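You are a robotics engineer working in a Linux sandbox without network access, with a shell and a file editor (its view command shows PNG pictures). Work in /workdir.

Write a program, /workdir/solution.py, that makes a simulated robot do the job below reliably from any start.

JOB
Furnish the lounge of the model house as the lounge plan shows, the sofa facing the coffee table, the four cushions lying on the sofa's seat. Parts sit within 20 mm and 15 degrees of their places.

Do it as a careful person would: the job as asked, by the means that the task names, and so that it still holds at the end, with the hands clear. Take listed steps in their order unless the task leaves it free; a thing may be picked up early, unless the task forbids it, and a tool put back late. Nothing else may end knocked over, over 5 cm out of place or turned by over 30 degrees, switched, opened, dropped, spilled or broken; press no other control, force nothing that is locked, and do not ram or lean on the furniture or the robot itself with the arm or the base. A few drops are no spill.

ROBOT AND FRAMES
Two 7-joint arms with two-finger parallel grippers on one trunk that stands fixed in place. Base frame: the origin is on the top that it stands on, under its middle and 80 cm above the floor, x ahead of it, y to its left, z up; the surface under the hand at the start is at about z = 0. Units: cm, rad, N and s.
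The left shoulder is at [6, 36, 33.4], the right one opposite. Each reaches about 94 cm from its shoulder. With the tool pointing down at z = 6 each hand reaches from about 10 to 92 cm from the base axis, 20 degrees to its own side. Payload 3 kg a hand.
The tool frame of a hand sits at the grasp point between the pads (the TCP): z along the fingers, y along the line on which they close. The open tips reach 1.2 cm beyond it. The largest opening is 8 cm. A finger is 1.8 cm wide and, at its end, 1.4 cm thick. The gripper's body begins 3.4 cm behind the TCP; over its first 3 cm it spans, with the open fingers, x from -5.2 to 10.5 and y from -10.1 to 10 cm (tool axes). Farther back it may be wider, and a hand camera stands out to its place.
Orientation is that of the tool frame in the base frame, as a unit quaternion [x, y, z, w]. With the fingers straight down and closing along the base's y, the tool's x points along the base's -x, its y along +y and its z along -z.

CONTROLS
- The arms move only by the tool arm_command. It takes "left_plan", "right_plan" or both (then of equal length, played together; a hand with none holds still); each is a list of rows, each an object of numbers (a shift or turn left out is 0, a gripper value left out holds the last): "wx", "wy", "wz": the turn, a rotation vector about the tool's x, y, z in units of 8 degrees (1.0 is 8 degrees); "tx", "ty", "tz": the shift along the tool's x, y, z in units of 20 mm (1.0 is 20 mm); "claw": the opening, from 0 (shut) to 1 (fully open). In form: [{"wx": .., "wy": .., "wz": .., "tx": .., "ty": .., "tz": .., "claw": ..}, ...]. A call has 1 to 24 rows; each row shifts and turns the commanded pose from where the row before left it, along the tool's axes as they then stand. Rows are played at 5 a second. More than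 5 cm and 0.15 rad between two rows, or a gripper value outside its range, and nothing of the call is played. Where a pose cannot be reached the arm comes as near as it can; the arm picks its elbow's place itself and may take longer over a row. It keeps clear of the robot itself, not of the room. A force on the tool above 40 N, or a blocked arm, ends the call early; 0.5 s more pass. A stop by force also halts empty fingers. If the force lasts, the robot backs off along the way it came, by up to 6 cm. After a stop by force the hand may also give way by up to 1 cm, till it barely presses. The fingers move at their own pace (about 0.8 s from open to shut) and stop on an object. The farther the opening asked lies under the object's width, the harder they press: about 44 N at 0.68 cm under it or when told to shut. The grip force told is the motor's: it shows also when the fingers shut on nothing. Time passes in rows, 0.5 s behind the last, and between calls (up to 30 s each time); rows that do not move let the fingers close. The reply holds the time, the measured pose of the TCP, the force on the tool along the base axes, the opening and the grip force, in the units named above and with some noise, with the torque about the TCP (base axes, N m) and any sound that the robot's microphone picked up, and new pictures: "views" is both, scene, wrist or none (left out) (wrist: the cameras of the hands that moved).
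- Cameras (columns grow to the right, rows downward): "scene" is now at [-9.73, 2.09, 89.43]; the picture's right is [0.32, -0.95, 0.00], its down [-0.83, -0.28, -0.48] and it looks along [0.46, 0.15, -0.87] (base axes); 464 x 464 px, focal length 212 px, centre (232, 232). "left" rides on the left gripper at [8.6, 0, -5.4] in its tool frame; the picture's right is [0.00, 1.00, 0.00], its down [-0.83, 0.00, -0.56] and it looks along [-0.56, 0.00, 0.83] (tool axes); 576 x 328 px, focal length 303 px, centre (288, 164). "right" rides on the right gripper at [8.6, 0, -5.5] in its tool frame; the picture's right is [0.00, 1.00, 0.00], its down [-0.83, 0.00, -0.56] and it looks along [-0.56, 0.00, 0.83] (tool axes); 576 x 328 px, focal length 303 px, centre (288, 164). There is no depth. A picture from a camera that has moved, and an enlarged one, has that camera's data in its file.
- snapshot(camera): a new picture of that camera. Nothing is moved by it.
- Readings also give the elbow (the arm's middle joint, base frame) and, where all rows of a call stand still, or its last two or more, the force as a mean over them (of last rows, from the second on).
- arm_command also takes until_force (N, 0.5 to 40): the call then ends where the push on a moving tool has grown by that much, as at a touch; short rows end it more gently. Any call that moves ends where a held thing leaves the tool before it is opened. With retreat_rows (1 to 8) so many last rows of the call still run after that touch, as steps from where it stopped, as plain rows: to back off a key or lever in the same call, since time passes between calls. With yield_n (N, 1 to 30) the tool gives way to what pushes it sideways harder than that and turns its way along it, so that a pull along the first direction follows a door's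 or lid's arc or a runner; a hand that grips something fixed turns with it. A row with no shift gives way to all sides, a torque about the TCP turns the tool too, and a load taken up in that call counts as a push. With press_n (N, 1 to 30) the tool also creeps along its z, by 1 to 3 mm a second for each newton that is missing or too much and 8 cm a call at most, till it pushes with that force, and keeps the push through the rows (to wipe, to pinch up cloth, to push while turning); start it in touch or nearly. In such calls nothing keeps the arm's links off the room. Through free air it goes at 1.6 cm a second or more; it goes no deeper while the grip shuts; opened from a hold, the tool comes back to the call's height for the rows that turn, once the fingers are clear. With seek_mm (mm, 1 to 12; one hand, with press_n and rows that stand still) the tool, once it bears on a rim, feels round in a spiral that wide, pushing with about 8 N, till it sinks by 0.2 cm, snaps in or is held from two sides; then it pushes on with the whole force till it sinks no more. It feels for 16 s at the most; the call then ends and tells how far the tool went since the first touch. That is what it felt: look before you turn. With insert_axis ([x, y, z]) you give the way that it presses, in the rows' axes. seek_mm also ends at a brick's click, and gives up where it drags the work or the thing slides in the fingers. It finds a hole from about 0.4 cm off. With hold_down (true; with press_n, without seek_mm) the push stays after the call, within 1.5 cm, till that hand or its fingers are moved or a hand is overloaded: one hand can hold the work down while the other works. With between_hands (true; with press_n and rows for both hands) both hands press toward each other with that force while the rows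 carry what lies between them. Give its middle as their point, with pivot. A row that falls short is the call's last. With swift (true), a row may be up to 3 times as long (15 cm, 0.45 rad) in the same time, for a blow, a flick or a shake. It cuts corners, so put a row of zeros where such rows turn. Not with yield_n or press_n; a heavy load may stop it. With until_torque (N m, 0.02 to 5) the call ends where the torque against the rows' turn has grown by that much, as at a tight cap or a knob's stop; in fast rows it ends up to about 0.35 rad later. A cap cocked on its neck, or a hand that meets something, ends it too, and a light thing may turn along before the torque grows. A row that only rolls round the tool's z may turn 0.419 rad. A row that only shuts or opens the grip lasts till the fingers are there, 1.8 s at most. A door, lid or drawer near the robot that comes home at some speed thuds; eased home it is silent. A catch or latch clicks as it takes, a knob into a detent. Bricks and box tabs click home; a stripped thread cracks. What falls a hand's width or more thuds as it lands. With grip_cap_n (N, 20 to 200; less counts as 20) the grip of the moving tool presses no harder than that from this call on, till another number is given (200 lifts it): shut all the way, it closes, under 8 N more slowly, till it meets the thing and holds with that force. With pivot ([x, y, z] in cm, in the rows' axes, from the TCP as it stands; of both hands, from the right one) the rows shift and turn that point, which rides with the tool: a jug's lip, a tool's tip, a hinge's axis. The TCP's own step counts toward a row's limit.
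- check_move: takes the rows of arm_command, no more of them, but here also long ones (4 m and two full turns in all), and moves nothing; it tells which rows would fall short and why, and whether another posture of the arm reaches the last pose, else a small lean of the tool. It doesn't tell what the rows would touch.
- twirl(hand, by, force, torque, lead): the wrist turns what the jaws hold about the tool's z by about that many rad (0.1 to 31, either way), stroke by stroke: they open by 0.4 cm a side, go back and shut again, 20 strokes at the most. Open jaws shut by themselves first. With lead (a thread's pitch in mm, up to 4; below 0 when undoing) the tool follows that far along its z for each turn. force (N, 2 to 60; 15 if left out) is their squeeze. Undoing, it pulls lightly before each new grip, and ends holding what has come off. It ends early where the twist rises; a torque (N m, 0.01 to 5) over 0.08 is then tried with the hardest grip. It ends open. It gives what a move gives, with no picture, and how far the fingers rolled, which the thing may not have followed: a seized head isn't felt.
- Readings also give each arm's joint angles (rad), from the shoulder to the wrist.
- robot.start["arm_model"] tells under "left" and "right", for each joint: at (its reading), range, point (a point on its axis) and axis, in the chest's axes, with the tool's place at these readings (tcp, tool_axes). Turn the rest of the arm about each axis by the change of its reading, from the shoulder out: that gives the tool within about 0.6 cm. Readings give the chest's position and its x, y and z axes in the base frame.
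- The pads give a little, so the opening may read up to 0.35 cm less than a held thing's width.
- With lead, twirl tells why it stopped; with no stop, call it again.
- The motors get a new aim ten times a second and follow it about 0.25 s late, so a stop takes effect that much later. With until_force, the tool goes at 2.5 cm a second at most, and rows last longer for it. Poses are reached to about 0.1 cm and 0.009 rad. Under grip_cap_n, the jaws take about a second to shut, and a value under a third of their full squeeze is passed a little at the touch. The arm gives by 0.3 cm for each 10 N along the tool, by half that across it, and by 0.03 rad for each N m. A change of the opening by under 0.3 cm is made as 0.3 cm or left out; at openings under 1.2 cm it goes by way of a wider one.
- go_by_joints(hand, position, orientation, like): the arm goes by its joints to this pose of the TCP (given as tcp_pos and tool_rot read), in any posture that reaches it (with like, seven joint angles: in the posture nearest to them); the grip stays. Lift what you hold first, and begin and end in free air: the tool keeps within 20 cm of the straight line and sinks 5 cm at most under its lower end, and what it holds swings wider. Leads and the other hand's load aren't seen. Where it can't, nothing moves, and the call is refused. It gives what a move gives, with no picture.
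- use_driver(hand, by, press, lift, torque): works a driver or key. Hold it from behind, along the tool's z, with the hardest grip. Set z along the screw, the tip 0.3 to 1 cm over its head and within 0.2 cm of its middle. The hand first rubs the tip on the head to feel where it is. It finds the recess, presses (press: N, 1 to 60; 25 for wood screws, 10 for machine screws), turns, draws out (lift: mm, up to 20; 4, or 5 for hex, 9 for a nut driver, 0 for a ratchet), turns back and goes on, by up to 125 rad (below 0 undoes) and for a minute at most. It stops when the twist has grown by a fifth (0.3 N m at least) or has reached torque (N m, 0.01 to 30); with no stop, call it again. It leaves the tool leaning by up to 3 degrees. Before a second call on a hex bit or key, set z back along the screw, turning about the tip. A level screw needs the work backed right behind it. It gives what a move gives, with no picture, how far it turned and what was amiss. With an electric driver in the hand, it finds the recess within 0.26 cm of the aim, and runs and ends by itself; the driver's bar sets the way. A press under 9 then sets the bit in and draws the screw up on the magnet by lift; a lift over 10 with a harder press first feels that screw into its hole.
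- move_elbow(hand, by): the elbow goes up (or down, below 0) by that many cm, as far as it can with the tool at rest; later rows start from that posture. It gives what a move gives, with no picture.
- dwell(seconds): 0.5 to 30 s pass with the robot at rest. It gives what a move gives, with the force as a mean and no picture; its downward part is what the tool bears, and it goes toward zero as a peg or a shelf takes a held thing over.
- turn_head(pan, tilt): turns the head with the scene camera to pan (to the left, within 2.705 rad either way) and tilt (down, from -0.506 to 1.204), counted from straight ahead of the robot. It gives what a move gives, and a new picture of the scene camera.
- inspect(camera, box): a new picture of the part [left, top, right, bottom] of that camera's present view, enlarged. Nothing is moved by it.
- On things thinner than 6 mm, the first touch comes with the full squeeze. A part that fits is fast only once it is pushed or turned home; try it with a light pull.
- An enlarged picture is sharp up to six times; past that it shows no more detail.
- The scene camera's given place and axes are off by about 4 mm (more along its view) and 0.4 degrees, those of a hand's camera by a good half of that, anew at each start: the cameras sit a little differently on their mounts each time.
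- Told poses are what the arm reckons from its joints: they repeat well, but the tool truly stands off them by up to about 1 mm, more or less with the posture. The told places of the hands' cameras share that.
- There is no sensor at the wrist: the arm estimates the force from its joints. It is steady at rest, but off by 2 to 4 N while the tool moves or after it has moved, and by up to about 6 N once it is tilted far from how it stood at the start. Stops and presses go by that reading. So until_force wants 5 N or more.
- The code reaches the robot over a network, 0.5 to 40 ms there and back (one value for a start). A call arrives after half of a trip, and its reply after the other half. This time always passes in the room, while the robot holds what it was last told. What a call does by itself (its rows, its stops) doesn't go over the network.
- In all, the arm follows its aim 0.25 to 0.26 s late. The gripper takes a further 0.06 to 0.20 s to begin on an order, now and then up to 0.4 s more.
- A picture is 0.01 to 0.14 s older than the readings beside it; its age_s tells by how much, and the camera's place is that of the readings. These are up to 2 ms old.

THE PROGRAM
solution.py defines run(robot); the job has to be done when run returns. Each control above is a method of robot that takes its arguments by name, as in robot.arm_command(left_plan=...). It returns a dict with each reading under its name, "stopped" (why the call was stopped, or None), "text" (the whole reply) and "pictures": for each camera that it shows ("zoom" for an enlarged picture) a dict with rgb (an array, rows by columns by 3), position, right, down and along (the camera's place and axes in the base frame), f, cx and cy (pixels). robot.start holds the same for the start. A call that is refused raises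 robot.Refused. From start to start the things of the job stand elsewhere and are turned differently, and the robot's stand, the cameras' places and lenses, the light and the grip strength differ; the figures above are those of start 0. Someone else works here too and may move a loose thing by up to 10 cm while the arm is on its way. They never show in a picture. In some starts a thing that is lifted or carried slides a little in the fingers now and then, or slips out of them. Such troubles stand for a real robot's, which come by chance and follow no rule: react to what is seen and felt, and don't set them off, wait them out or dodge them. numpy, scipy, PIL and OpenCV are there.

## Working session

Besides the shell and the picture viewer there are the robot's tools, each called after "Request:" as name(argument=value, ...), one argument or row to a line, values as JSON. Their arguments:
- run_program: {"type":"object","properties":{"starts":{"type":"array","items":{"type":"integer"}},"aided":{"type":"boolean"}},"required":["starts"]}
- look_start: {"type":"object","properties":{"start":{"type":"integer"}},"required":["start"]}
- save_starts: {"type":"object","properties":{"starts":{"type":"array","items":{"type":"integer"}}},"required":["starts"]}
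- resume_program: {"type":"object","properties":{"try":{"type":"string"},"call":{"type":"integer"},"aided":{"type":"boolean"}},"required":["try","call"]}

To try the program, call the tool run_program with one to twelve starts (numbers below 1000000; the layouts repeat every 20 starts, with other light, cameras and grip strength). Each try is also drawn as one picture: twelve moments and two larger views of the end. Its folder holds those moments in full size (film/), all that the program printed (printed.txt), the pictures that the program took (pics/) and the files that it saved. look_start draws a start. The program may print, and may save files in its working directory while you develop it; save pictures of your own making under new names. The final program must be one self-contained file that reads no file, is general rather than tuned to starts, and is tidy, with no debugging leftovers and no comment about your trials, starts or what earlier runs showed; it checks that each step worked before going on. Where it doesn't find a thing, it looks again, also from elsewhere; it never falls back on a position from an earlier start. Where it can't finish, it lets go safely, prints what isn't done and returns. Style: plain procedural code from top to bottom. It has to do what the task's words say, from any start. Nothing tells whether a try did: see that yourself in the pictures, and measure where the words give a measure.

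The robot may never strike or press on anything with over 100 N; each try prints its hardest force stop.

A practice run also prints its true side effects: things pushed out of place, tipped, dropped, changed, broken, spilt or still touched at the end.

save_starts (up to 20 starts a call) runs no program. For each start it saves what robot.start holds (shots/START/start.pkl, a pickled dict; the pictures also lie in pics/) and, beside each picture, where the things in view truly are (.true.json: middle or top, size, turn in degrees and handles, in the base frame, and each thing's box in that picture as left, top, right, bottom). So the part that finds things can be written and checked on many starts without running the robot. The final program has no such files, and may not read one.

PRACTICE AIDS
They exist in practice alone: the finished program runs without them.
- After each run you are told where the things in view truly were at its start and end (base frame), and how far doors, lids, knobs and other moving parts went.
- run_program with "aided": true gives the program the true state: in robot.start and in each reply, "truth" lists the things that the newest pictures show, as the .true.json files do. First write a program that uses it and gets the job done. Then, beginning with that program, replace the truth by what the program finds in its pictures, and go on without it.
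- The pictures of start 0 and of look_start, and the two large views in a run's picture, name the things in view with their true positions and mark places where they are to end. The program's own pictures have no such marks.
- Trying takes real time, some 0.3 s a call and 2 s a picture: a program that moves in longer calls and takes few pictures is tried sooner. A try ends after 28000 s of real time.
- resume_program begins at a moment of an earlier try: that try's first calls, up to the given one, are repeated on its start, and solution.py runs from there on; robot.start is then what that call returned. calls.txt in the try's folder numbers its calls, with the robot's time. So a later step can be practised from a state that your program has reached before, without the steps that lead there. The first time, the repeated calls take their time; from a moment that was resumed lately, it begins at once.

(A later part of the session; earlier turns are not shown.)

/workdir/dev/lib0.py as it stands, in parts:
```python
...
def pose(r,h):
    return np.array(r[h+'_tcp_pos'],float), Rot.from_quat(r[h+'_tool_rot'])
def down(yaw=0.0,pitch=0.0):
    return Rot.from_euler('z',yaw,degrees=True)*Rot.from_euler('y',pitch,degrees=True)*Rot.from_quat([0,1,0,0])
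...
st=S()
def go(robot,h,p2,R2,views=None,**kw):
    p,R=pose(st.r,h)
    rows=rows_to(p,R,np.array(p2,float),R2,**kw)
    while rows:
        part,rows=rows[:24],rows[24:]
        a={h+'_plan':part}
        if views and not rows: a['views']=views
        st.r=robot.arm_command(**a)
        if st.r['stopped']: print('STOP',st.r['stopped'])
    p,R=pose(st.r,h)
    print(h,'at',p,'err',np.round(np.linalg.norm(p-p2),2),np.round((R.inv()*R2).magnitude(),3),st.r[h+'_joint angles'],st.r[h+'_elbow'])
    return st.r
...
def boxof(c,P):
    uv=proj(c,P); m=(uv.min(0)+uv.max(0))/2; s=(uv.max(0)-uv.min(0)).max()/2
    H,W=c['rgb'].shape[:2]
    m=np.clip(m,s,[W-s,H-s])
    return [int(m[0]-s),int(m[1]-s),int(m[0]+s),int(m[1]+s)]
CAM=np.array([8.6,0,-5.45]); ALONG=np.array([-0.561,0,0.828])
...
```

View /workdir/v/a.png

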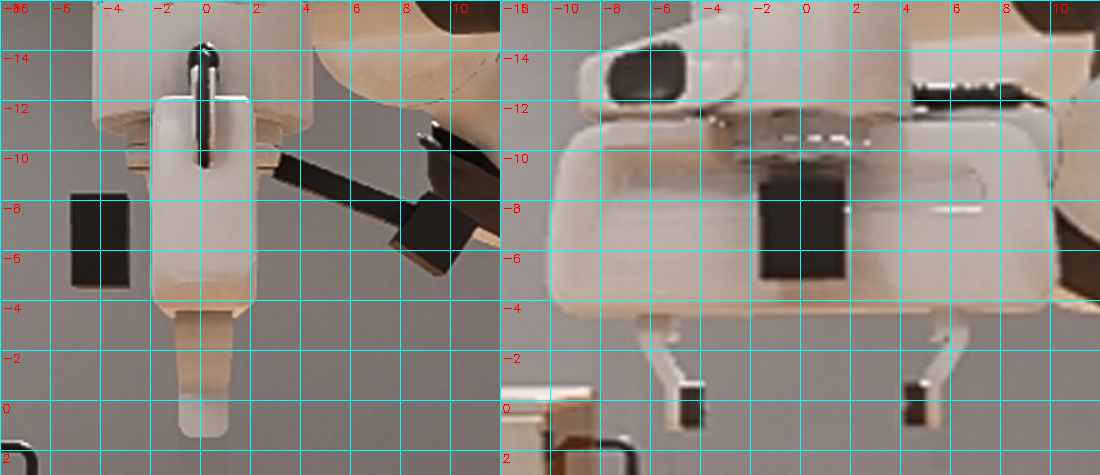

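View /workdir/v/b.png

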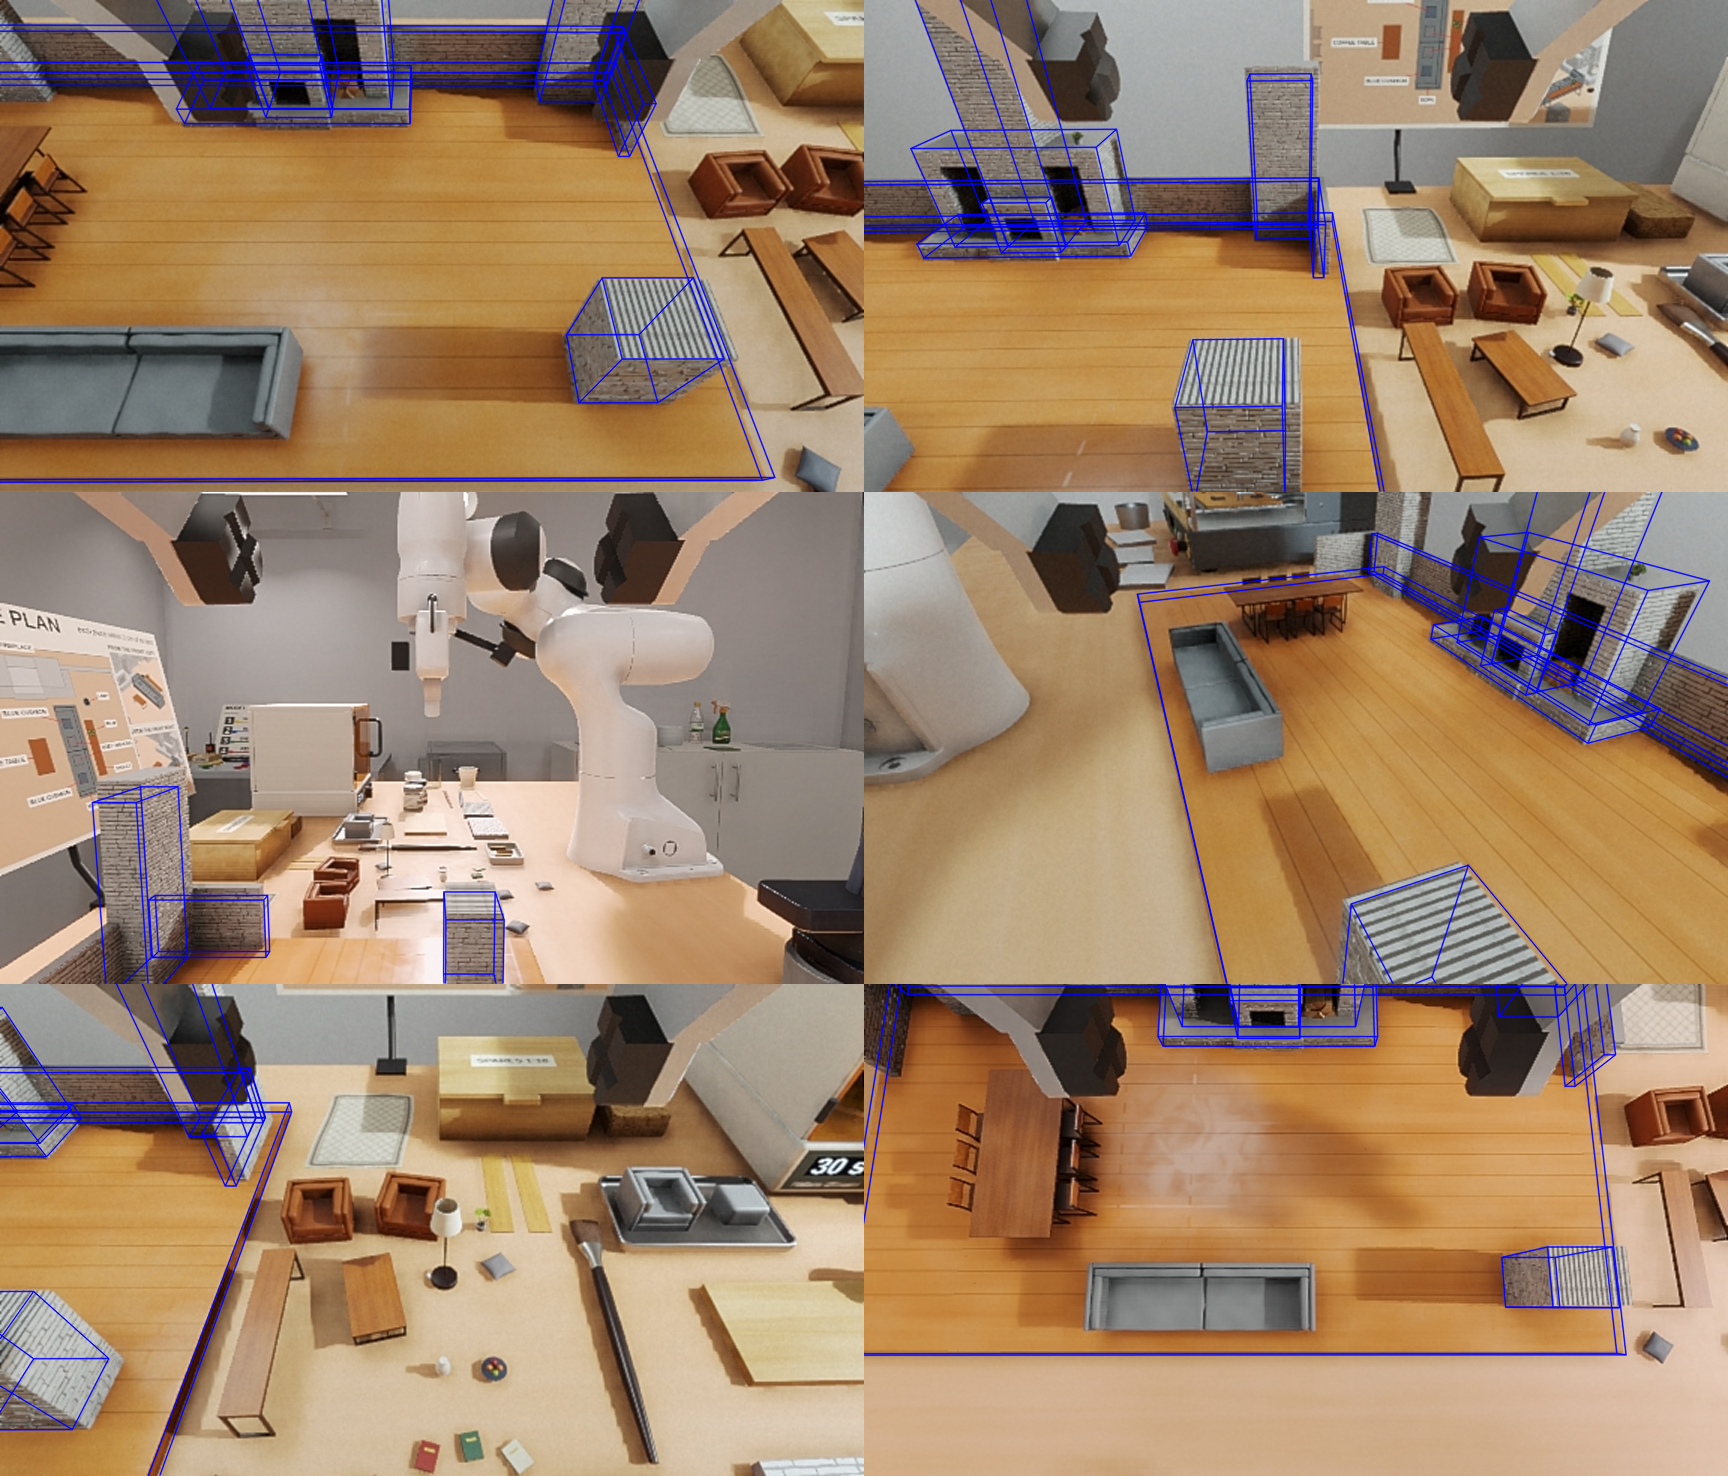

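```bash
cd /workdir
cat dev/lib0.py | sed "s/^    print(h,'at'/    if np.linalg.norm(p-p2)>0.4: print(h,'at'/" > solution.py; cat >> solution.py <<'E'
def run(robot):
    st.r=robot.start
    D={}
    sofa=[t for t in st.r['truth'] if 'sofa' in t['name']][0]['centre']
    H=np.array([sofa[0]+15,sofa[1]-2,0]); D['H']=H
    def keep(n,r,cam): D[n]=(r['pictures'][cam],r.get('truth'),{k:v for k,v in r.items() if k not in('pictures','truth','text')})
    def shot(n,h,cam,R):
        go(robot,h,np.array(cam)-R.apply(CAM),R)
        robot.dwell(seconds=0.5)
        keep(n,robot.snapshot(camera=h),h)
    for h,s in (('left',1),('right',-1)):
        p,R=pose(st.r,h)
        go(robot,h,[p[0],p[1],47],down())
    go(robot,'right',[32,-62,47],down(-30))
    shot('house','left',[30,25,55],down(0,24))
    h='right' if H[1]<36 else 'left'
    if h=='right': go(robot,'left',[32,62,47],down(30))
    r=robot.turn_head(pan=float(np.arctan2(H[1]-45,H[0]+20)),tilt=0.9); c=r['pictures']['scene']
    keep('plan',robot.inspect(camera='scene',box=boxof(c,H+[[35,-33,8],[41,-75,37],[41,-33,37],[35,-75,8]])),'zoom')
    D['hand']=h
    for i,(x,y) in enumerate([(-2,-56),(-14,-56),(-24,-56),(-24,-44),(-14,-44),(-2,-44)]):
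        shot('s%d'%i,h,H+[x,y,32],down(0,24 if x>-20 else 34))
    s=1 if h=='right' else -1
    shot('c0',h,H+[-6,-50-s*6,32],down(s*90,24))
    shot('h0',h,H+[-12,-14,36],down(0,20))
    pickle.dump(D,open('data.pkl','wb'))
    robot.turn_head(pan=2.6,tilt=-0.4)
    robot.snapshot(camera='left')
E
```

```text
(no output)
```

Request:
run_program(
  starts=[0,1,2,3,4,5,6,7,8,9],
  aided=true,
)

```text
start 0: the program ran to its end; ended at 37 s after 34 calls; force stops 0; side effects: none; picture: runs/006_start0/film.png
truly, at the start (base frame, cm): miniature grey sofa middle [30.0, 48.0, 3.2], turned 0.0 degrees; miniature console table middle [37.3, 5.3, 1.9], turned -90.0 degrees; miniature floor lamp middle [33.0, -1.8, 4.2], turned -157.0 degrees; miniature coffee table middle [39.2, -7.4, 1.1], turned 11.0 degrees; keep box lid middle [65.6, -15.0, 5.9], turned to -0.0 degrees (shut 0.0, open 105.0); wooden keep box middle [66.0, -15.0, 2.8], turned -90.0 degrees; miniature box tree middle [59.7, 36.3, 12.8], turned -90.0 degrees; miniature rug middle [62.4, 1.2, 0.1], its own corners [[55.4, 6.7, 0.1], [55.3, -3.2, 0.1], [69.2, -4.0, 0.1], [69.3, 5.8, 0.1]], 100% lying open; floor veneer strip middle [52.3, -11.7, 0.1], turned 4.0 degrees; miniature armchair middle [48.0, -4.5, 1.8], turned -10.0 degrees; floor veneer strip middle [52.0, -15.7, 0.1], turned 2.0 degrees; model house middle [45.0, 46.0, 20.6], turned -90.0 degrees; sanding block middle [66.0, -28.5, 1.5], turned 0.0 degrees; miniature armchair middle [47.5, 3.5, 1.8], turned 5.0 degrees; resin armchair print middle [48.5, -26.1, 2.2], turned 0.0 degrees; miniature log middle [58.9, 37.8, 4.7], turned -90.0 degrees
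truly, at the end (base frame, cm): miniature grey sofa middle [30.0, 48.0, 3.2], turned 0.0 degrees; miniature cushion middle [27.7, 7.0, 0.4], turned -67.0 degrees; miniature cushion middle [28.0, 1.9, 0.4], turned 118.0 degrees; miniature console table middle [37.3, 5.3, 1.9], turned -90.0 degrees; model house middle [45.0, 46.0, 20.6], turned -90.0 degrees; miniature log middle [58.7, 37.0, 4.4], turned -90.0 degrees; miniature log middle [58.9, 37.8, 4.7], turned -90.0 degrees; miniature log middle [59.0, 38.5, 4.4], turned -90.0 degrees; miniature log middle [58.9, 37.0, 3.6], turned -90.0 degrees; miniature log middle [58.7, 38.4, 3.5], turned -90.0 degrees; miniature log middle [59.0, 36.5, 3.4], turned -90.0 degrees; miniature log middle [58.7, 37.7, 3.4], turned -90.0 degrees; miniature log middle [58.9, 39.0, 3.4], turned -90.0 degrees; miniature dining chair middle [39.0, 60.8, 3.5], turned -90.0 degrees; miniature dining chair middle [42.4, 61.0, 3.5], turned -90.0 degrees; miniature dining chair middle [45.9, 60.9, 3.5], turned -90.0 degrees
truly, parts that move: keep box lid turns from 0 (shut) to 105 (open) degrees: -0 at the start, -0 to -0 on the way, -0 at the end; curing box door turns from 0 (shut) to 115 (open) degrees: 0 at the start, 0 to 0 on the way, 0 at the end

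start 1: the program ran to its end; ended at 39 s after 35 calls; force stops 0; side effects: none; picture: runs/006_start1/film.png
truly, at the start (base frame, cm): miniature grey sofa middle [30.0, 28.0, 3.2], turned 0.0 degrees; miniature console table middle [35.3, -15.0, 1.9], turned -88.0 degrees; miniature potted palm middle [47.0, -30.6, 1.1], turned 5.0 degrees; miniature floor lamp middle [41.4, -27.3, 4.2], turned -176.0 degrees; miniature coffee table middle [38.8, -21.9, 1.1], turned -77.0 degrees; miniature box tree middle [59.7, 16.3, 12.8], turned -90.0 degrees; miniature log middle [58.9, 17.8, 4.7], turned -90.0 degrees; miniature log middle [58.7, 17.0, 4.4], turned -90.0 degrees; model house middle [45.0, 26.0, 20.6], turned -90.0 degrees; miniature log middle [59.0, 18.5, 4.4], turned -90.0 degrees; miniature log middle [59.0, 16.5, 3.4], turned -90.0 degrees; miniature log middle [58.7, 18.4, 3.5], turned -90.0 degrees; miniature log middle [58.9, 19.0, 3.4], turned -90.0 degrees; resin armchair print middle [48.5, -46.1, 2.2], turned 0.0 degrees; keep box lid middle [65.6, -35.0, 5.9], turned to -0.0 degrees (shut 0.0, open 105.0); curing box door middle [51.0, -69.6, 15.2], turned to 0.0 degrees (shut 0.0, open 115.0)
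truly, at the end (base frame, cm): miniature grey sofa middle [30.0, 28.0, 3.2], turned 0.0 degrees; miniature cushion middle [25.5, -13.8, 0.4], turned 143.0 degrees; miniature console table middle [35.3, -15.0, 1.9], turned -88.0 degrees; miniature coffee table middle [38.8, -21.9, 1.1], turned -77.0 degrees; model house middle [45.0, 26.0, 20.6], turned -90.0 degrees; miniature log middle [58.7, 17.0, 4.4], turned -90.0 degrees; miniature log middle [58.9, 17.8, 4.7], turned -90.0 degrees; miniature log middle [59.0, 18.5, 4.4], turned -90.0 degrees; miniature log middle [58.7, 18.4, 3.5], turned -90.0 degrees; miniature log middle [59.0, 16.5, 3.4], turned -90.0 degrees; miniature log middle [58.7, 17.7, 3.4], turned -90.0 degrees; miniature log middle [58.9, 19.0, 3.4], turned -90.0 degrees; miniature dining chair middle [39.0, 40.8, 3.5], turned -90.0 degrees; miniature dining chair middle [42.4, 41.0, 3.5], turned -90.0 degrees; engraver hood middle [38.9, 93.0, 26.3], turned to -0.0 degrees (shut 0.0, open 135.0); miniature dining chair middle [45.9, 40.9, 3.5], turned -90.0 degrees
truly, parts that move: keep box lid turns from 0 (shut) to 105 (open) degrees: -0 at the start, -0 to -0 on the way, -0 at the end; curing box door turns from 0 (shut) to 115 (open) degrees: 0 at the start, 0 to 0 on the way, 0 at the end; engraver hood turns from 0 (shut) to 135 (open) degrees: -0 at the start, -0 to -0 on the way, -0 at the end

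start 2: the program ran to its end; ended at 39 s after 35 calls; force stops 0; side effects: none; picture: runs/006_start2/film.png
truly, at the start (base frame, cm): miniature grey sofa middle [30.0, 28.0, 3.2], turned 0.0 degrees; miniature cushion middle [47.5, -31.6, 0.6], turned -167.0 degrees; miniature console table middle [36.8, -12.8, 1.9], turned -91.0 degrees; miniature floor lamp middle [54.4, -26.4, 4.2], turned 108.0 degrees; miniature coffee table middle [39.8, -26.2, 1.1], turned -121.0 degrees; model house middle [45.0, 26.0, 20.6], turned -90.0 degrees; miniature armchair middle [48.0, -24.5, 1.8], turned -10.0 degrees; keep box lid middle [65.5, -35.0, 5.9], turned to -0.0 degrees (shut 0.0, open 105.0); miniature armchair middle [47.5, -16.5, 1.8], turned 5.0 degrees; floor veneer strip middle [52.0, -32.5, 0.1], turned 0.0 degrees; floor veneer strip middle [52.0, -35.7, 0.1], turned 2.0 degrees; soft dusting brush middle [37.5, -39.6, 0.5], turned -1.0 degrees; resin armchair print middle [48.5, -46.1, 2.2], turned 0.0 degrees; wooden keep box middle [66.0, -35.0, 2.8], turned -90.0 degrees; miniature rug middle [62.4, -18.8, 0.1], its own corners [[55.4, -13.4, 0.1], [55.3, -23.2, 0.1], [69.2, -24.0, 0.1], [69.3, -14.2, 0.1]], 100% lying open
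truly, at the end (base frame, cm): miniature grey sofa middle [30.0, 28.0, 3.2], turned 0.0 degrees; miniature cushion middle [33.0, -21.3, 0.4], turned 72.0 degrees; miniature cushion middle [27.3, -19.8, 0.4], turned -59.0 degrees; miniature console table middle [36.8, -12.8, 1.9], turned -91.0 degrees; miniature floor lamp middle [54.4, -26.4, 4.2], turned 108.0 degrees; model house middle [45.0, 26.0, 20.6], turned -90.0 degrees; miniature log middle [58.7, 17.0, 4.4], turned -90.0 degrees; miniature log middle [58.9, 17.8, 4.7], turned -90.0 degrees; miniature log middle [59.0, 18.5, 4.4], turned -90.0 degrees; miniature log middle [58.9, 17.0, 3.6], turned -90.0 degrees; miniature log middle [58.7, 18.4, 3.5], turned -90.0 degrees; miniature log middle [59.0, 16.5, 3.4], turned -90.0 degrees; miniature log middle [58.7, 17.7, 3.4], turned -90.0 degrees; miniature log middle [58.9, 19.0, 3.4], turned -90.0 degrees; miniature dining chair middle [39.0, 40.8, 3.5], turned -90.0 degrees; miniature dining chair middle [42.4, 41.0, 3.5], turned -90.0 degrees
truly, parts that move: keep box lid turns from 0 (shut) to 105 (open) degrees: -0 at the start, -0 to -0 on the way, -0 at the end; curing box door turns from 0 (shut) to 115 (open) degrees: 0 at the start, 0 to 0 on the way, 0 at the end; engraver hood turns from 0 (shut) to 135 (open) degrees: -0 at the start, -0 to -0 on the way, -0 at the end

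start 3: the program ran to its end; ended at 37 s after 34 calls; force stops 0; side effects: none; picture: runs/006_start3/film.png
truly, at the start (base frame, cm): miniature grey sofa middle [30.0, 58.0, 3.2], turned 0.0 degrees; miniature console table middle [35.3, 14.4, 1.9], turned -84.0 degrees; miniature floor lamp middle [30.5, -5.2, 4.2], turned 108.0 degrees; miniature coffee table middle [39.9, 5.1, 1.1], turned -80.0 degrees; miniature box tree middle [59.7, 46.3, 12.8], turned -90.0 degrees; model house middle [45.0, 56.0, 20.6], turned -90.0 degrees; keep box lid middle [65.6, -5.0, 5.9], turned to -0.0 degrees (shut 0.0, open 105.0); miniature log middle [58.9, 47.8, 4.7], turned -90.0 degrees; miniature log middle [59.0, 48.5, 4.4], turned -90.0 degrees; miniature log middle [58.7, 47.0, 4.4], turned -90.0 degrees; miniature log middle [58.7, 48.4, 3.5], turned -90.0 degrees; miniature log middle [58.9, 49.0, 3.4], turned -90.0 degrees; miniature dining chair middle [45.9, 70.9, 3.5], turned -91.0 degrees; miniature dining chair middle [42.4, 71.0, 3.5], turned -90.0 degrees; miniature dining chair middle [39.0, 70.8, 3.5], turned -90.0 degrees; miniature log middle [59.0, 46.5, 3.4], turned -90.0 degrees
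truly, at the end (base frame, cm): miniature grey sofa middle [30.0, 58.0, 3.2], turned 0.0 degrees; miniature console table middle [35.3, 14.4, 1.9], turned -84.0 degrees; model house middle [45.0, 56.0, 20.6], turned -90.0 degrees; miniature log middle [58.7, 47.0, 4.4], turned -90.0 degrees; miniature log middle [58.9, 47.8, 4.7], turned -90.0 degrees; miniature log middle [59.0, 48.5, 4.4], turned -90.0 degrees; miniature log middle [58.7, 48.4, 3.5], turned -90.0 degrees; miniature log middle [59.0, 46.5, 3.4], turned -90.0 degrees; miniature log middle [58.7, 47.7, 3.4], turned -90.0 degrees; miniature log middle [58.9, 49.0, 3.4], turned -90.0 degrees; miniature dining chair middle [39.0, 70.8, 3.5], turned -90.0 degrees; miniature dining chair middle [42.4, 71.0, 3.5], turned -90.0 degrees; miniature dining chair middle [45.9, 70.9, 3.5], turned -91.0 degrees; miniature dining table middle [42.8, 74.4, 3.4], turned -90.0 degrees; miniature armchair middle [47.5, 13.5, 1.8], turned 5.0 degrees; curing box door middle [51.0, -39.6, 15.2], turned to 0.0 degrees (shut 0.0, open 115.0)
truly, parts that move: keep box lid turns from 0 (shut) to 105 (open) degrees: -0 at the start, -0 to -0 on the way, -0 at the end; curing box door turns from 0 (shut) to 115 (open) degrees: 0 at the start, 0 to 0 on the way, 0 at the end

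start 4: the program ran to its end; ended at 41 s after 35 calls; force stops 0; side effects: none; picture: runs/006_start4/film.png
truly, at the start (base frame, cm): miniature grey sofa middle [30.0, 28.0, 3.2], turned 0.0 degrees; miniature console table middle [35.0, -16.2, 1.9], turned -92.0 degrees; miniature floor lamp middle [42.4, -25.6, 4.2], turned 79.0 degrees; miniature coffee table middle [35.1, -21.5, 1.1], turned -90.0 degrees; keep box lid middle [65.5, -35.0, 5.9], turned to -0.0 degrees (shut 0.0, open 105.0); wooden keep box middle [66.0, -35.0, 2.8], turned -90.0 degrees; floor veneer strip middle [52.0, -35.7, 0.1], turned 2.0 degrees; floor veneer strip middle [52.0, -32.5, 0.1], turned 0.0 degrees; resin armchair print middle [48.5, -46.1, 2.2], turned 0.0 degrees; sanding block middle [66.0, -48.5, 1.5], turned 0.0 degrees; miniature armchair middle [48.0, -24.5, 1.8], turned -10.0 degrees; model house middle [45.0, 26.0, 20.6], turned -90.0 degrees; steel drip tray middle [48.5, -49.6, 0.6], turned -90.0 degrees; resin footstool print middle [48.5, -53.6, 1.5], turned 0.0 degrees; miniature rug middle [62.4, -18.8, 0.1], its own corners [[55.4, -13.4, 0.1], [55.3, -23.2, 0.1], [69.2, -24.0, 0.1], [69.3, -14.2, 0.1]], 100% lying open; soft dusting brush middle [37.5, -39.6, 0.5], turned -1.0 degrees
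truly, at the end (base frame, cm): miniature grey sofa middle [30.0, 28.0, 3.2], turned 0.0 degrees; miniature cushion middle [25.0, -17.0, 0.4], turned -71.0 degrees; miniature console table middle [35.0, -16.2, 1.9], turned -92.0 degrees; miniature coffee table middle [35.1, -21.5, 1.1], turned -90.0 degrees; model house middle [45.0, 26.0, 20.6], turned -90.0 degrees; miniature log middle [58.7, 17.0, 4.4], turned -90.0 degrees; miniature log middle [58.9, 17.8, 4.7], turned -90.0 degrees; miniature log middle [59.0, 18.5, 4.4], turned -90.0 degrees; miniature log middle [58.7, 18.4, 3.5], turned -90.0 degrees; miniature log middle [59.0, 16.5, 3.4], turned -90.0 degrees; miniature log middle [58.7, 17.7, 3.4], turned -90.0 degrees; miniature log middle [58.9, 19.0, 3.4], turned -90.0 degrees; miniature dining chair middle [39.0, 40.8, 3.5], turned -90.0 degrees; engraver hood middle [38.9, 93.0, 26.3], turned to -0.0 degrees (shut 0.0, open 135.0); miniature dining chair middle [42.4, 41.0, 3.5], turned -90.0 degrees; miniature dining chair middle [45.9, 40.9, 3.5], turned -91.0 degrees
truly, parts that move: keep box lid turns from 0 (shut) to 105 (open) degrees: -0 at the start, -0 to -0 on the way, -0 at the end; curing box door turns from 0 (shut) to 115 (open) degrees: 0 at the start, 0 to 0 on the way, 0 at the end; engraver hood turns from 0 (shut) to 135 (open) degrees: -0 at the start, -0 to -0 on the way, -0 at the end

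start 5: the program ran to its end; ended at 39 s after 35 calls; force stops 0; side effects: none; picture: runs/006_start5/film.png
truly, at the start (base frame, cm): miniature grey sofa middle [30.0, 28.0, 3.2], turned 0.0 degrees; miniature console table middle [33.2, -13.3, 1.9], turned -94.0 degrees; miniature floor lamp middle [32.5, -34.2, 4.2], turned -7.0 degrees; miniature coffee table middle [37.7, -20.0, 1.1], turned -72.0 degrees; keep box lid middle [65.6, -35.0, 5.9], turned to -0.0 degrees (shut 0.0, open 105.0); wooden keep box middle [66.0, -35.0, 2.8], turned -90.0 degrees; floor veneer strip middle [52.0, -32.5, 0.1], turned 0.0 degrees; floor veneer strip middle [52.0, -35.7, 0.1], turned 2.0 degrees; miniature armchair middle [48.0, -24.5, 1.8], turned -10.0 degrees; model house middle [45.0, 26.0, 20.6], turned -90.0 degrees; resin armchair print middle [48.5, -46.1, 2.2], turned 0.0 degrees; miniature rug middle [62.4, -18.8, 0.1], its own corners [[55.4, -13.3, 0.1], [55.3, -23.2, 0.1], [69.2, -24.0, 0.1], [69.3, -14.2, 0.1]], 100% lying open; sanding block middle [66.0, -48.5, 1.5], turned 0.0 degrees; miniature armchair middle [47.5, -16.5, 1.8], turned 5.0 degrees; steel drip tray middle [48.5, -49.6, 0.6], turned -90.0 degrees; soft dusting brush middle [37.5, -39.6, 0.5], turned -1.0 degrees
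truly, at the end (base frame, cm): miniature grey sofa middle [30.0, 28.0, 3.2], turned 0.0 degrees; miniature cushion middle [27.7, -18.4, 0.4], turned -17.0 degrees; miniature cushion middle [22.3, -16.4, 0.4], turned -127.0 degrees; miniature console table middle [33.2, -13.3, 1.9], turned -94.0 degrees; miniature coffee table middle [37.7, -20.0, 1.1], turned -72.0 degrees; model house middle [45.0, 26.0, 20.6], turned -90.0 degrees; miniature log middle [58.7, 17.0, 4.4], turned -90.0 degrees; miniature log middle [58.9, 17.8, 4.7], turned -90.0 degrees; miniature log middle [59.0, 18.5, 4.4], turned -90.0 degrees; miniature log middle [58.7, 18.4, 3.5], turned -90.0 degrees; miniature log middle [59.0, 16.5, 3.4], turned -90.0 degrees; miniature log middle [58.7, 17.7, 3.4], turned -90.0 degrees; miniature log middle [58.9, 19.0, 3.4], turned -90.0 degrees; miniature dining chair middle [39.0, 40.8, 3.5], turned -90.0 degrees; miniature dining chair middle [42.4, 41.0, 3.5], turned -90.0 degrees; engraver hood middle [38.9, 93.0, 26.3], turned to -0.0 degrees (shut 0.0, open 135.0)
truly, parts that move: keep box lid turns from 0 (shut) to 105 (open) degrees: -0 at the start, -0 to -0 on the way, -0 at the end; curing box door turns from 0 (shut) to 115 (open) degrees: 0 at the start, 0 to 0 on the way, 0 at the end; engraver hood turns from 0 (shut) to 135 (open) degrees: -0 at the start, -0 to -0 on the way, -0 at the end

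start 6: the program ran to its end; ended at 34 s after 34 calls; force stops 0; side effects: none; picture: runs/006_start6/film.png
truly, at the start (base frame, cm): miniature grey sofa middle [30.0, 53.0, 3.2], turned 0.0 degrees; miniature cushion middle [50.0, -5.6, 0.4], turned -24.0 degrees; miniature console table middle [30.6, 9.9, 1.9], turned -81.0 degrees; miniature floor lamp middle [23.4, -3.3, 4.2], turned 88.0 degrees; miniature coffee table middle [39.6, 3.4, 1.1], turned -105.0 degrees; miniature box tree middle [59.7, 41.3, 12.8], turned -90.0 degrees; model house middle [45.0, 51.0, 20.6], turned -90.0 degrees; miniature log middle [58.9, 42.8, 4.7], turned -90.0 degrees; miniature log middle [58.7, 42.0, 4.4], turned -90.0 degrees; miniature log middle [59.0, 43.5, 4.4], turned -90.0 degrees; miniature log middle [58.7, 43.4, 3.5], turned -90.0 degrees; miniature log middle [59.0, 41.5, 3.4], turned -90.0 degrees; miniature log middle [58.9, 44.0, 3.4], turned -90.0 degrees; keep box lid middle [65.6, -10.0, 5.9], turned to -0.0 degrees (shut 0.0, open 105.0); miniature armchair middle [48.0, 0.5, 1.8], turned -10.0 degrees; miniature armchair middle [47.5, 8.5, 1.8], turned 5.0 degrees
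truly, at the end (base frame, cm): miniature grey sofa middle [30.0, 53.0, 3.2], turned 0.0 degrees; miniature console table middle [30.6, 9.9, 1.9], turned -81.0 degrees; miniature coffee table middle [39.6, 3.4, 1.1], turned -105.0 degrees; model house middle [45.0, 51.0, 20.6], turned -90.0 degrees; miniature log middle [58.7, 42.0, 4.4], turned -90.0 degrees; miniature log middle [58.9, 42.8, 4.7], turned -90.0 degrees; miniature log middle [59.0, 43.5, 4.4], turned -90.0 degrees; miniature log middle [58.9, 42.0, 3.6], turned -90.0 degrees; miniature log middle [58.7, 43.4, 3.5], turned -90.0 degrees; miniature log middle [59.0, 41.5, 3.4], turned -90.0 degrees; miniature log middle [58.7, 42.7, 3.4], turned -90.0 degrees; miniature log middle [58.9, 44.0, 3.4], turned -90.0 degrees; miniature dining chair middle [39.0, 65.8, 3.5], turned -90.0 degrees; miniature dining chair middle [42.4, 66.0, 3.5], turned -90.0 degrees; miniature dining chair middle [45.9, 65.9, 3.5], turned -90.0 degrees; miniature armchair middle [47.5, 8.5, 1.8], turned 5.0 degrees
truly, parts that move: keep box lid turns from 0 (shut) to 105 (open) degrees: -0 at the start, -0 to -0 on the way, -0 at the end; curing box door turns from 0 (shut) to 115 (open) degrees: 0 at the start, 0 to 0 on the way, 0 at the end

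start 7: the program ran to its end; ended at 35 s after 34 calls; force stops 0; side effects: none; picture: runs/006_start7/film.png
truly, at the start (base frame, cm): miniature grey sofa middle [30.0, 48.0, 3.2], turned 0.0 degrees; miniature console table middle [35.5, 5.6, 1.9], turned -90.0 degrees; miniature floor lamp middle [24.5, -0.6, 4.2], turned 58.0 degrees; miniature coffee table middle [33.8, 0.3, 1.1], turned -101.0 degrees; miniature box tree middle [59.7, 36.3, 12.8], turned -90.0 degrees; miniature armchair middle [48.0, -4.5, 1.8], turned -10.0 degrees; miniature armchair middle [47.5, 3.5, 1.8], turned 5.0 degrees; model house middle [45.0, 46.0, 20.6], turned -90.0 degrees; miniature log middle [58.9, 37.8, 4.7], turned -90.0 degrees; miniature log middle [58.7, 37.0, 4.4], turned -90.0 degrees; miniature log middle [59.0, 38.5, 4.4], turned -90.0 degrees; keep box lid middle [65.6, -15.0, 5.9], turned to -0.0 degrees (shut 0.0, open 105.0); floor veneer strip middle [52.0, -12.5, 0.1], turned 0.0 degrees; miniature log middle [58.9, 39.0, 3.4], turned -90.0 degrees; miniature log middle [59.0, 36.5, 3.4], turned -90.0 degrees; floor veneer strip middle [52.0, -15.7, 0.1], turned 2.0 degrees
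truly, at the end (base frame, cm): miniature grey sofa middle [30.0, 48.0, 3.2], turned 0.0 degrees; miniature console table middle [35.5, 5.6, 1.9], turned -90.0 degrees; miniature coffee table middle [33.8, 0.3, 1.1], turned -101.0 degrees; model house middle [45.0, 46.0, 20.6], turned -90.0 degrees; miniature log middle [58.7, 37.0, 4.4], turned -90.0 degrees; miniature log middle [58.9, 37.8, 4.7], turned -90.0 degrees; miniature log middle [59.0, 38.5, 4.4], turned -90.0 degrees; miniature log middle [58.9, 37.0, 3.6], turned -90.0 degrees; miniature log middle [58.7, 38.4, 3.5], turned -90.0 degrees; miniature log middle [59.0, 36.5, 3.4], turned -90.0 degrees; miniature log middle [58.7, 37.7, 3.4], turned -90.0 degrees; miniature log middle [58.9, 39.0, 3.4], turned -90.0 degrees; miniature dining chair middle [39.0, 60.8, 3.5], turned -90.0 degrees; miniature dining chair middle [42.4, 61.0, 3.5], turned -90.0 degrees; miniature dining chair middle [45.9, 60.9, 3.5], turned -91.0 degrees; curing box door middle [51.0, -49.6, 15.2], turned to 0.0 degrees (shut 0.0, open 115.0)
truly, parts that move: keep box lid turns from 0 (shut) to 105 (open) degrees: -0 at the start, -0 to -0 on the way, -0 at the end; curing box door turns from 0 (shut) to 115 (open) degrees: 0 at the start, 0 to 0 on the way, 0 at the end

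start 8: the program ran to its end; ended at 39 s after 35 calls; force stops 0; side effects: none; picture: runs/006_start8/film.png
truly, at the start (base frame, cm): miniature grey sofa middle [30.0, 28.0, 3.2], turned 0.0 degrees; miniature console table middle [35.2, -16.0, 1.9], turned -86.0 degrees; miniature floor lamp middle [46.5, -30.8, 4.3], turned 83.0 degrees; miniature coffee table middle [35.9, -21.7, 1.1], turned -98.0 degrees; miniature box tree middle [59.7, 16.3, 12.8], turned -90.0 degrees; model house middle [45.0, 26.0, 20.6], turned -90.0 degrees; miniature log middle [58.9, 17.8, 4.7], turned -90.0 degrees; miniature log middle [58.7, 17.0, 4.4], turned -90.0 degrees; miniature log middle [59.0, 18.5, 4.4], turned -90.0 degrees; miniature log middle [58.7, 18.4, 3.5], turned -90.0 degrees; miniature log middle [58.7, 17.7, 3.4], turned -90.0 degrees; miniature log middle [59.0, 16.5, 3.4], turned -90.0 degrees; miniature log middle [58.9, 19.0, 3.4], turned -90.0 degrees; keep box lid middle [65.5, -35.0, 5.9], turned to -0.0 degrees (shut 0.0, open 105.0); miniature armchair middle [48.0, -24.5, 1.8], turned -10.0 degrees; miniature dining chair middle [45.9, 40.9, 3.5], turned -91.0 degrees
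truly, at the end (base frame, cm): miniature grey sofa middle [30.0, 28.0, 3.2], turned 0.0 degrees; miniature console table middle [35.2, -16.0, 1.9], turned -86.0 degrees; miniature coffee table middle [35.9, -21.7, 1.1], turned -98.0 degrees; model house middle [45.0, 26.0, 20.6], turned -90.0 degrees; miniature log middle [58.7, 17.0, 4.4], turned -90.0 degrees; miniature log middle [58.9, 17.8, 4.7], turned -90.0 degrees; miniature log middle [59.0, 18.5, 4.4], turned -90.0 degrees; miniature log middle [58.9, 17.0, 3.6], turned -90.0 degrees; miniature log middle [58.7, 18.4, 3.5], turned -90.0 degrees; miniature log middle [59.0, 16.5, 3.4], turned -90.0 degrees; miniature log middle [58.7, 17.7, 3.4], turned -90.0 degrees; miniature log middle [58.9, 19.0, 3.4], turned -90.0 degrees; miniature dining chair middle [39.0, 40.8, 3.5], turned -90.0 degrees; miniature dining chair middle [42.4, 41.0, 3.5], turned -90.0 degrees; engraver hood middle [38.9, 93.0, 26.3], turned to -0.0 degrees (shut 0.0, open 135.0); miniature dining chair middle [45.9, 40.9, 3.5], turned -91.0 degrees
truly, parts that move: keep box lid turns from 0 (shut) to 105 (open) degrees: -0 at the start, -0 to -0 on the way, -0 at the end; curing box door turns from 0 (shut) to 115 (open) degrees: 0 at the start, 0 to 0 on the way, 0 at the end; engraver hood turns from 0 (shut) to 135 (open) degrees: -0 at the start, -0 to -0 on the way, -0 at the end

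start 9: the program ran to its end; ended at 37 s after 34 calls; force stops 0; side effects: none; picture: runs/006_start9/film.png
truly, at the start (base frame, cm): miniature grey sofa middle [25.0, 53.0, 3.2], turned 0.0 degrees; miniature console table middle [30.8, 10.3, 1.9], turned -94.0 degrees; miniature floor lamp middle [20.6, 12.0, 4.2], turned 78.0 degrees; miniature coffee table middle [33.4, 2.3, 1.1], turned 84.0 degrees; keep box lid middle [60.6, -10.0, 5.9], turned to -0.0 degrees (shut 0.0, open 105.0); miniature rug middle [57.4, 6.2, 0.1], its own corners [[50.4, 11.6, 0.1], [50.3, 1.8, 0.1], [64.2, 1.0, 0.1], [64.3, 10.8, 0.1]], 100% lying open; miniature box tree middle [54.7, 41.3, 12.8], turned -90.0 degrees; miniature armchair middle [42.5, 8.5, 1.8], turned 5.0 degrees; model house middle [40.0, 51.0, 20.6], turned -90.0 degrees; miniature armchair middle [43.0, 0.5, 1.8], turned -10.0 degrees; wooden keep box middle [61.0, -10.0, 2.8], turned -90.0 degrees; miniature dining table middle [37.8, 69.4, 3.4], turned -90.0 degrees; floor veneer strip middle [47.0, -7.5, 0.1], turned 0.0 degrees; miniature dining chair middle [40.9, 65.9, 3.5], turned -91.0 degrees; miniature dining chair middle [37.4, 66.0, 3.5], turned -90.0 degrees; miniature dining chair middle [34.0, 65.8, 3.5], turned -90.0 degrees
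truly, at the end (base frame, cm): miniature grey sofa middle [25.0, 53.0, 3.2], turned 0.0 degrees; miniature console table middle [30.8, 10.3, 1.9], turned -94.0 degrees; miniature floor lamp middle [20.6, 12.0, 4.2], turned 78.0 degrees; miniature coffee table middle [33.4, 2.3, 1.1], turned 84.0 degrees; model house middle [40.0, 51.0, 20.6], turned -90.0 degrees; miniature log middle [53.7, 42.0, 4.4], turned -90.0 degrees; miniature log middle [53.9, 42.8, 4.7], turned -90.0 degrees; miniature log middle [54.0, 43.5, 4.4], turned -90.0 degrees; miniature log middle [53.9, 42.0, 3.6], turned -90.0 degrees; miniature log middle [53.7, 43.4, 3.5], turned -90.0 degrees; miniature log middle [54.0, 41.5, 3.4], turned -90.0 degrees; miniature log middle [53.7, 42.7, 3.4], turned -90.0 degrees; miniature log middle [53.9, 44.0, 3.4], turned -90.0 degrees; miniature dining chair middle [34.0, 65.8, 3.5], turned -90.0 degrees; miniature dining chair middle [37.4, 66.0, 3.5], turned -90.0 degrees; miniature dining chair middle [40.9, 65.9, 3.5], turned -91.0 degrees
truly, parts that move: keep box lid turns from 0 (shut) to 105 (open) degrees: -0 at the start, -0 to -0 on the way, -0 at the end; curing box door turns from 0 (shut) to 115 (open) degrees: 0 at the start, 0 to 0 on the way, 0 at the end
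```

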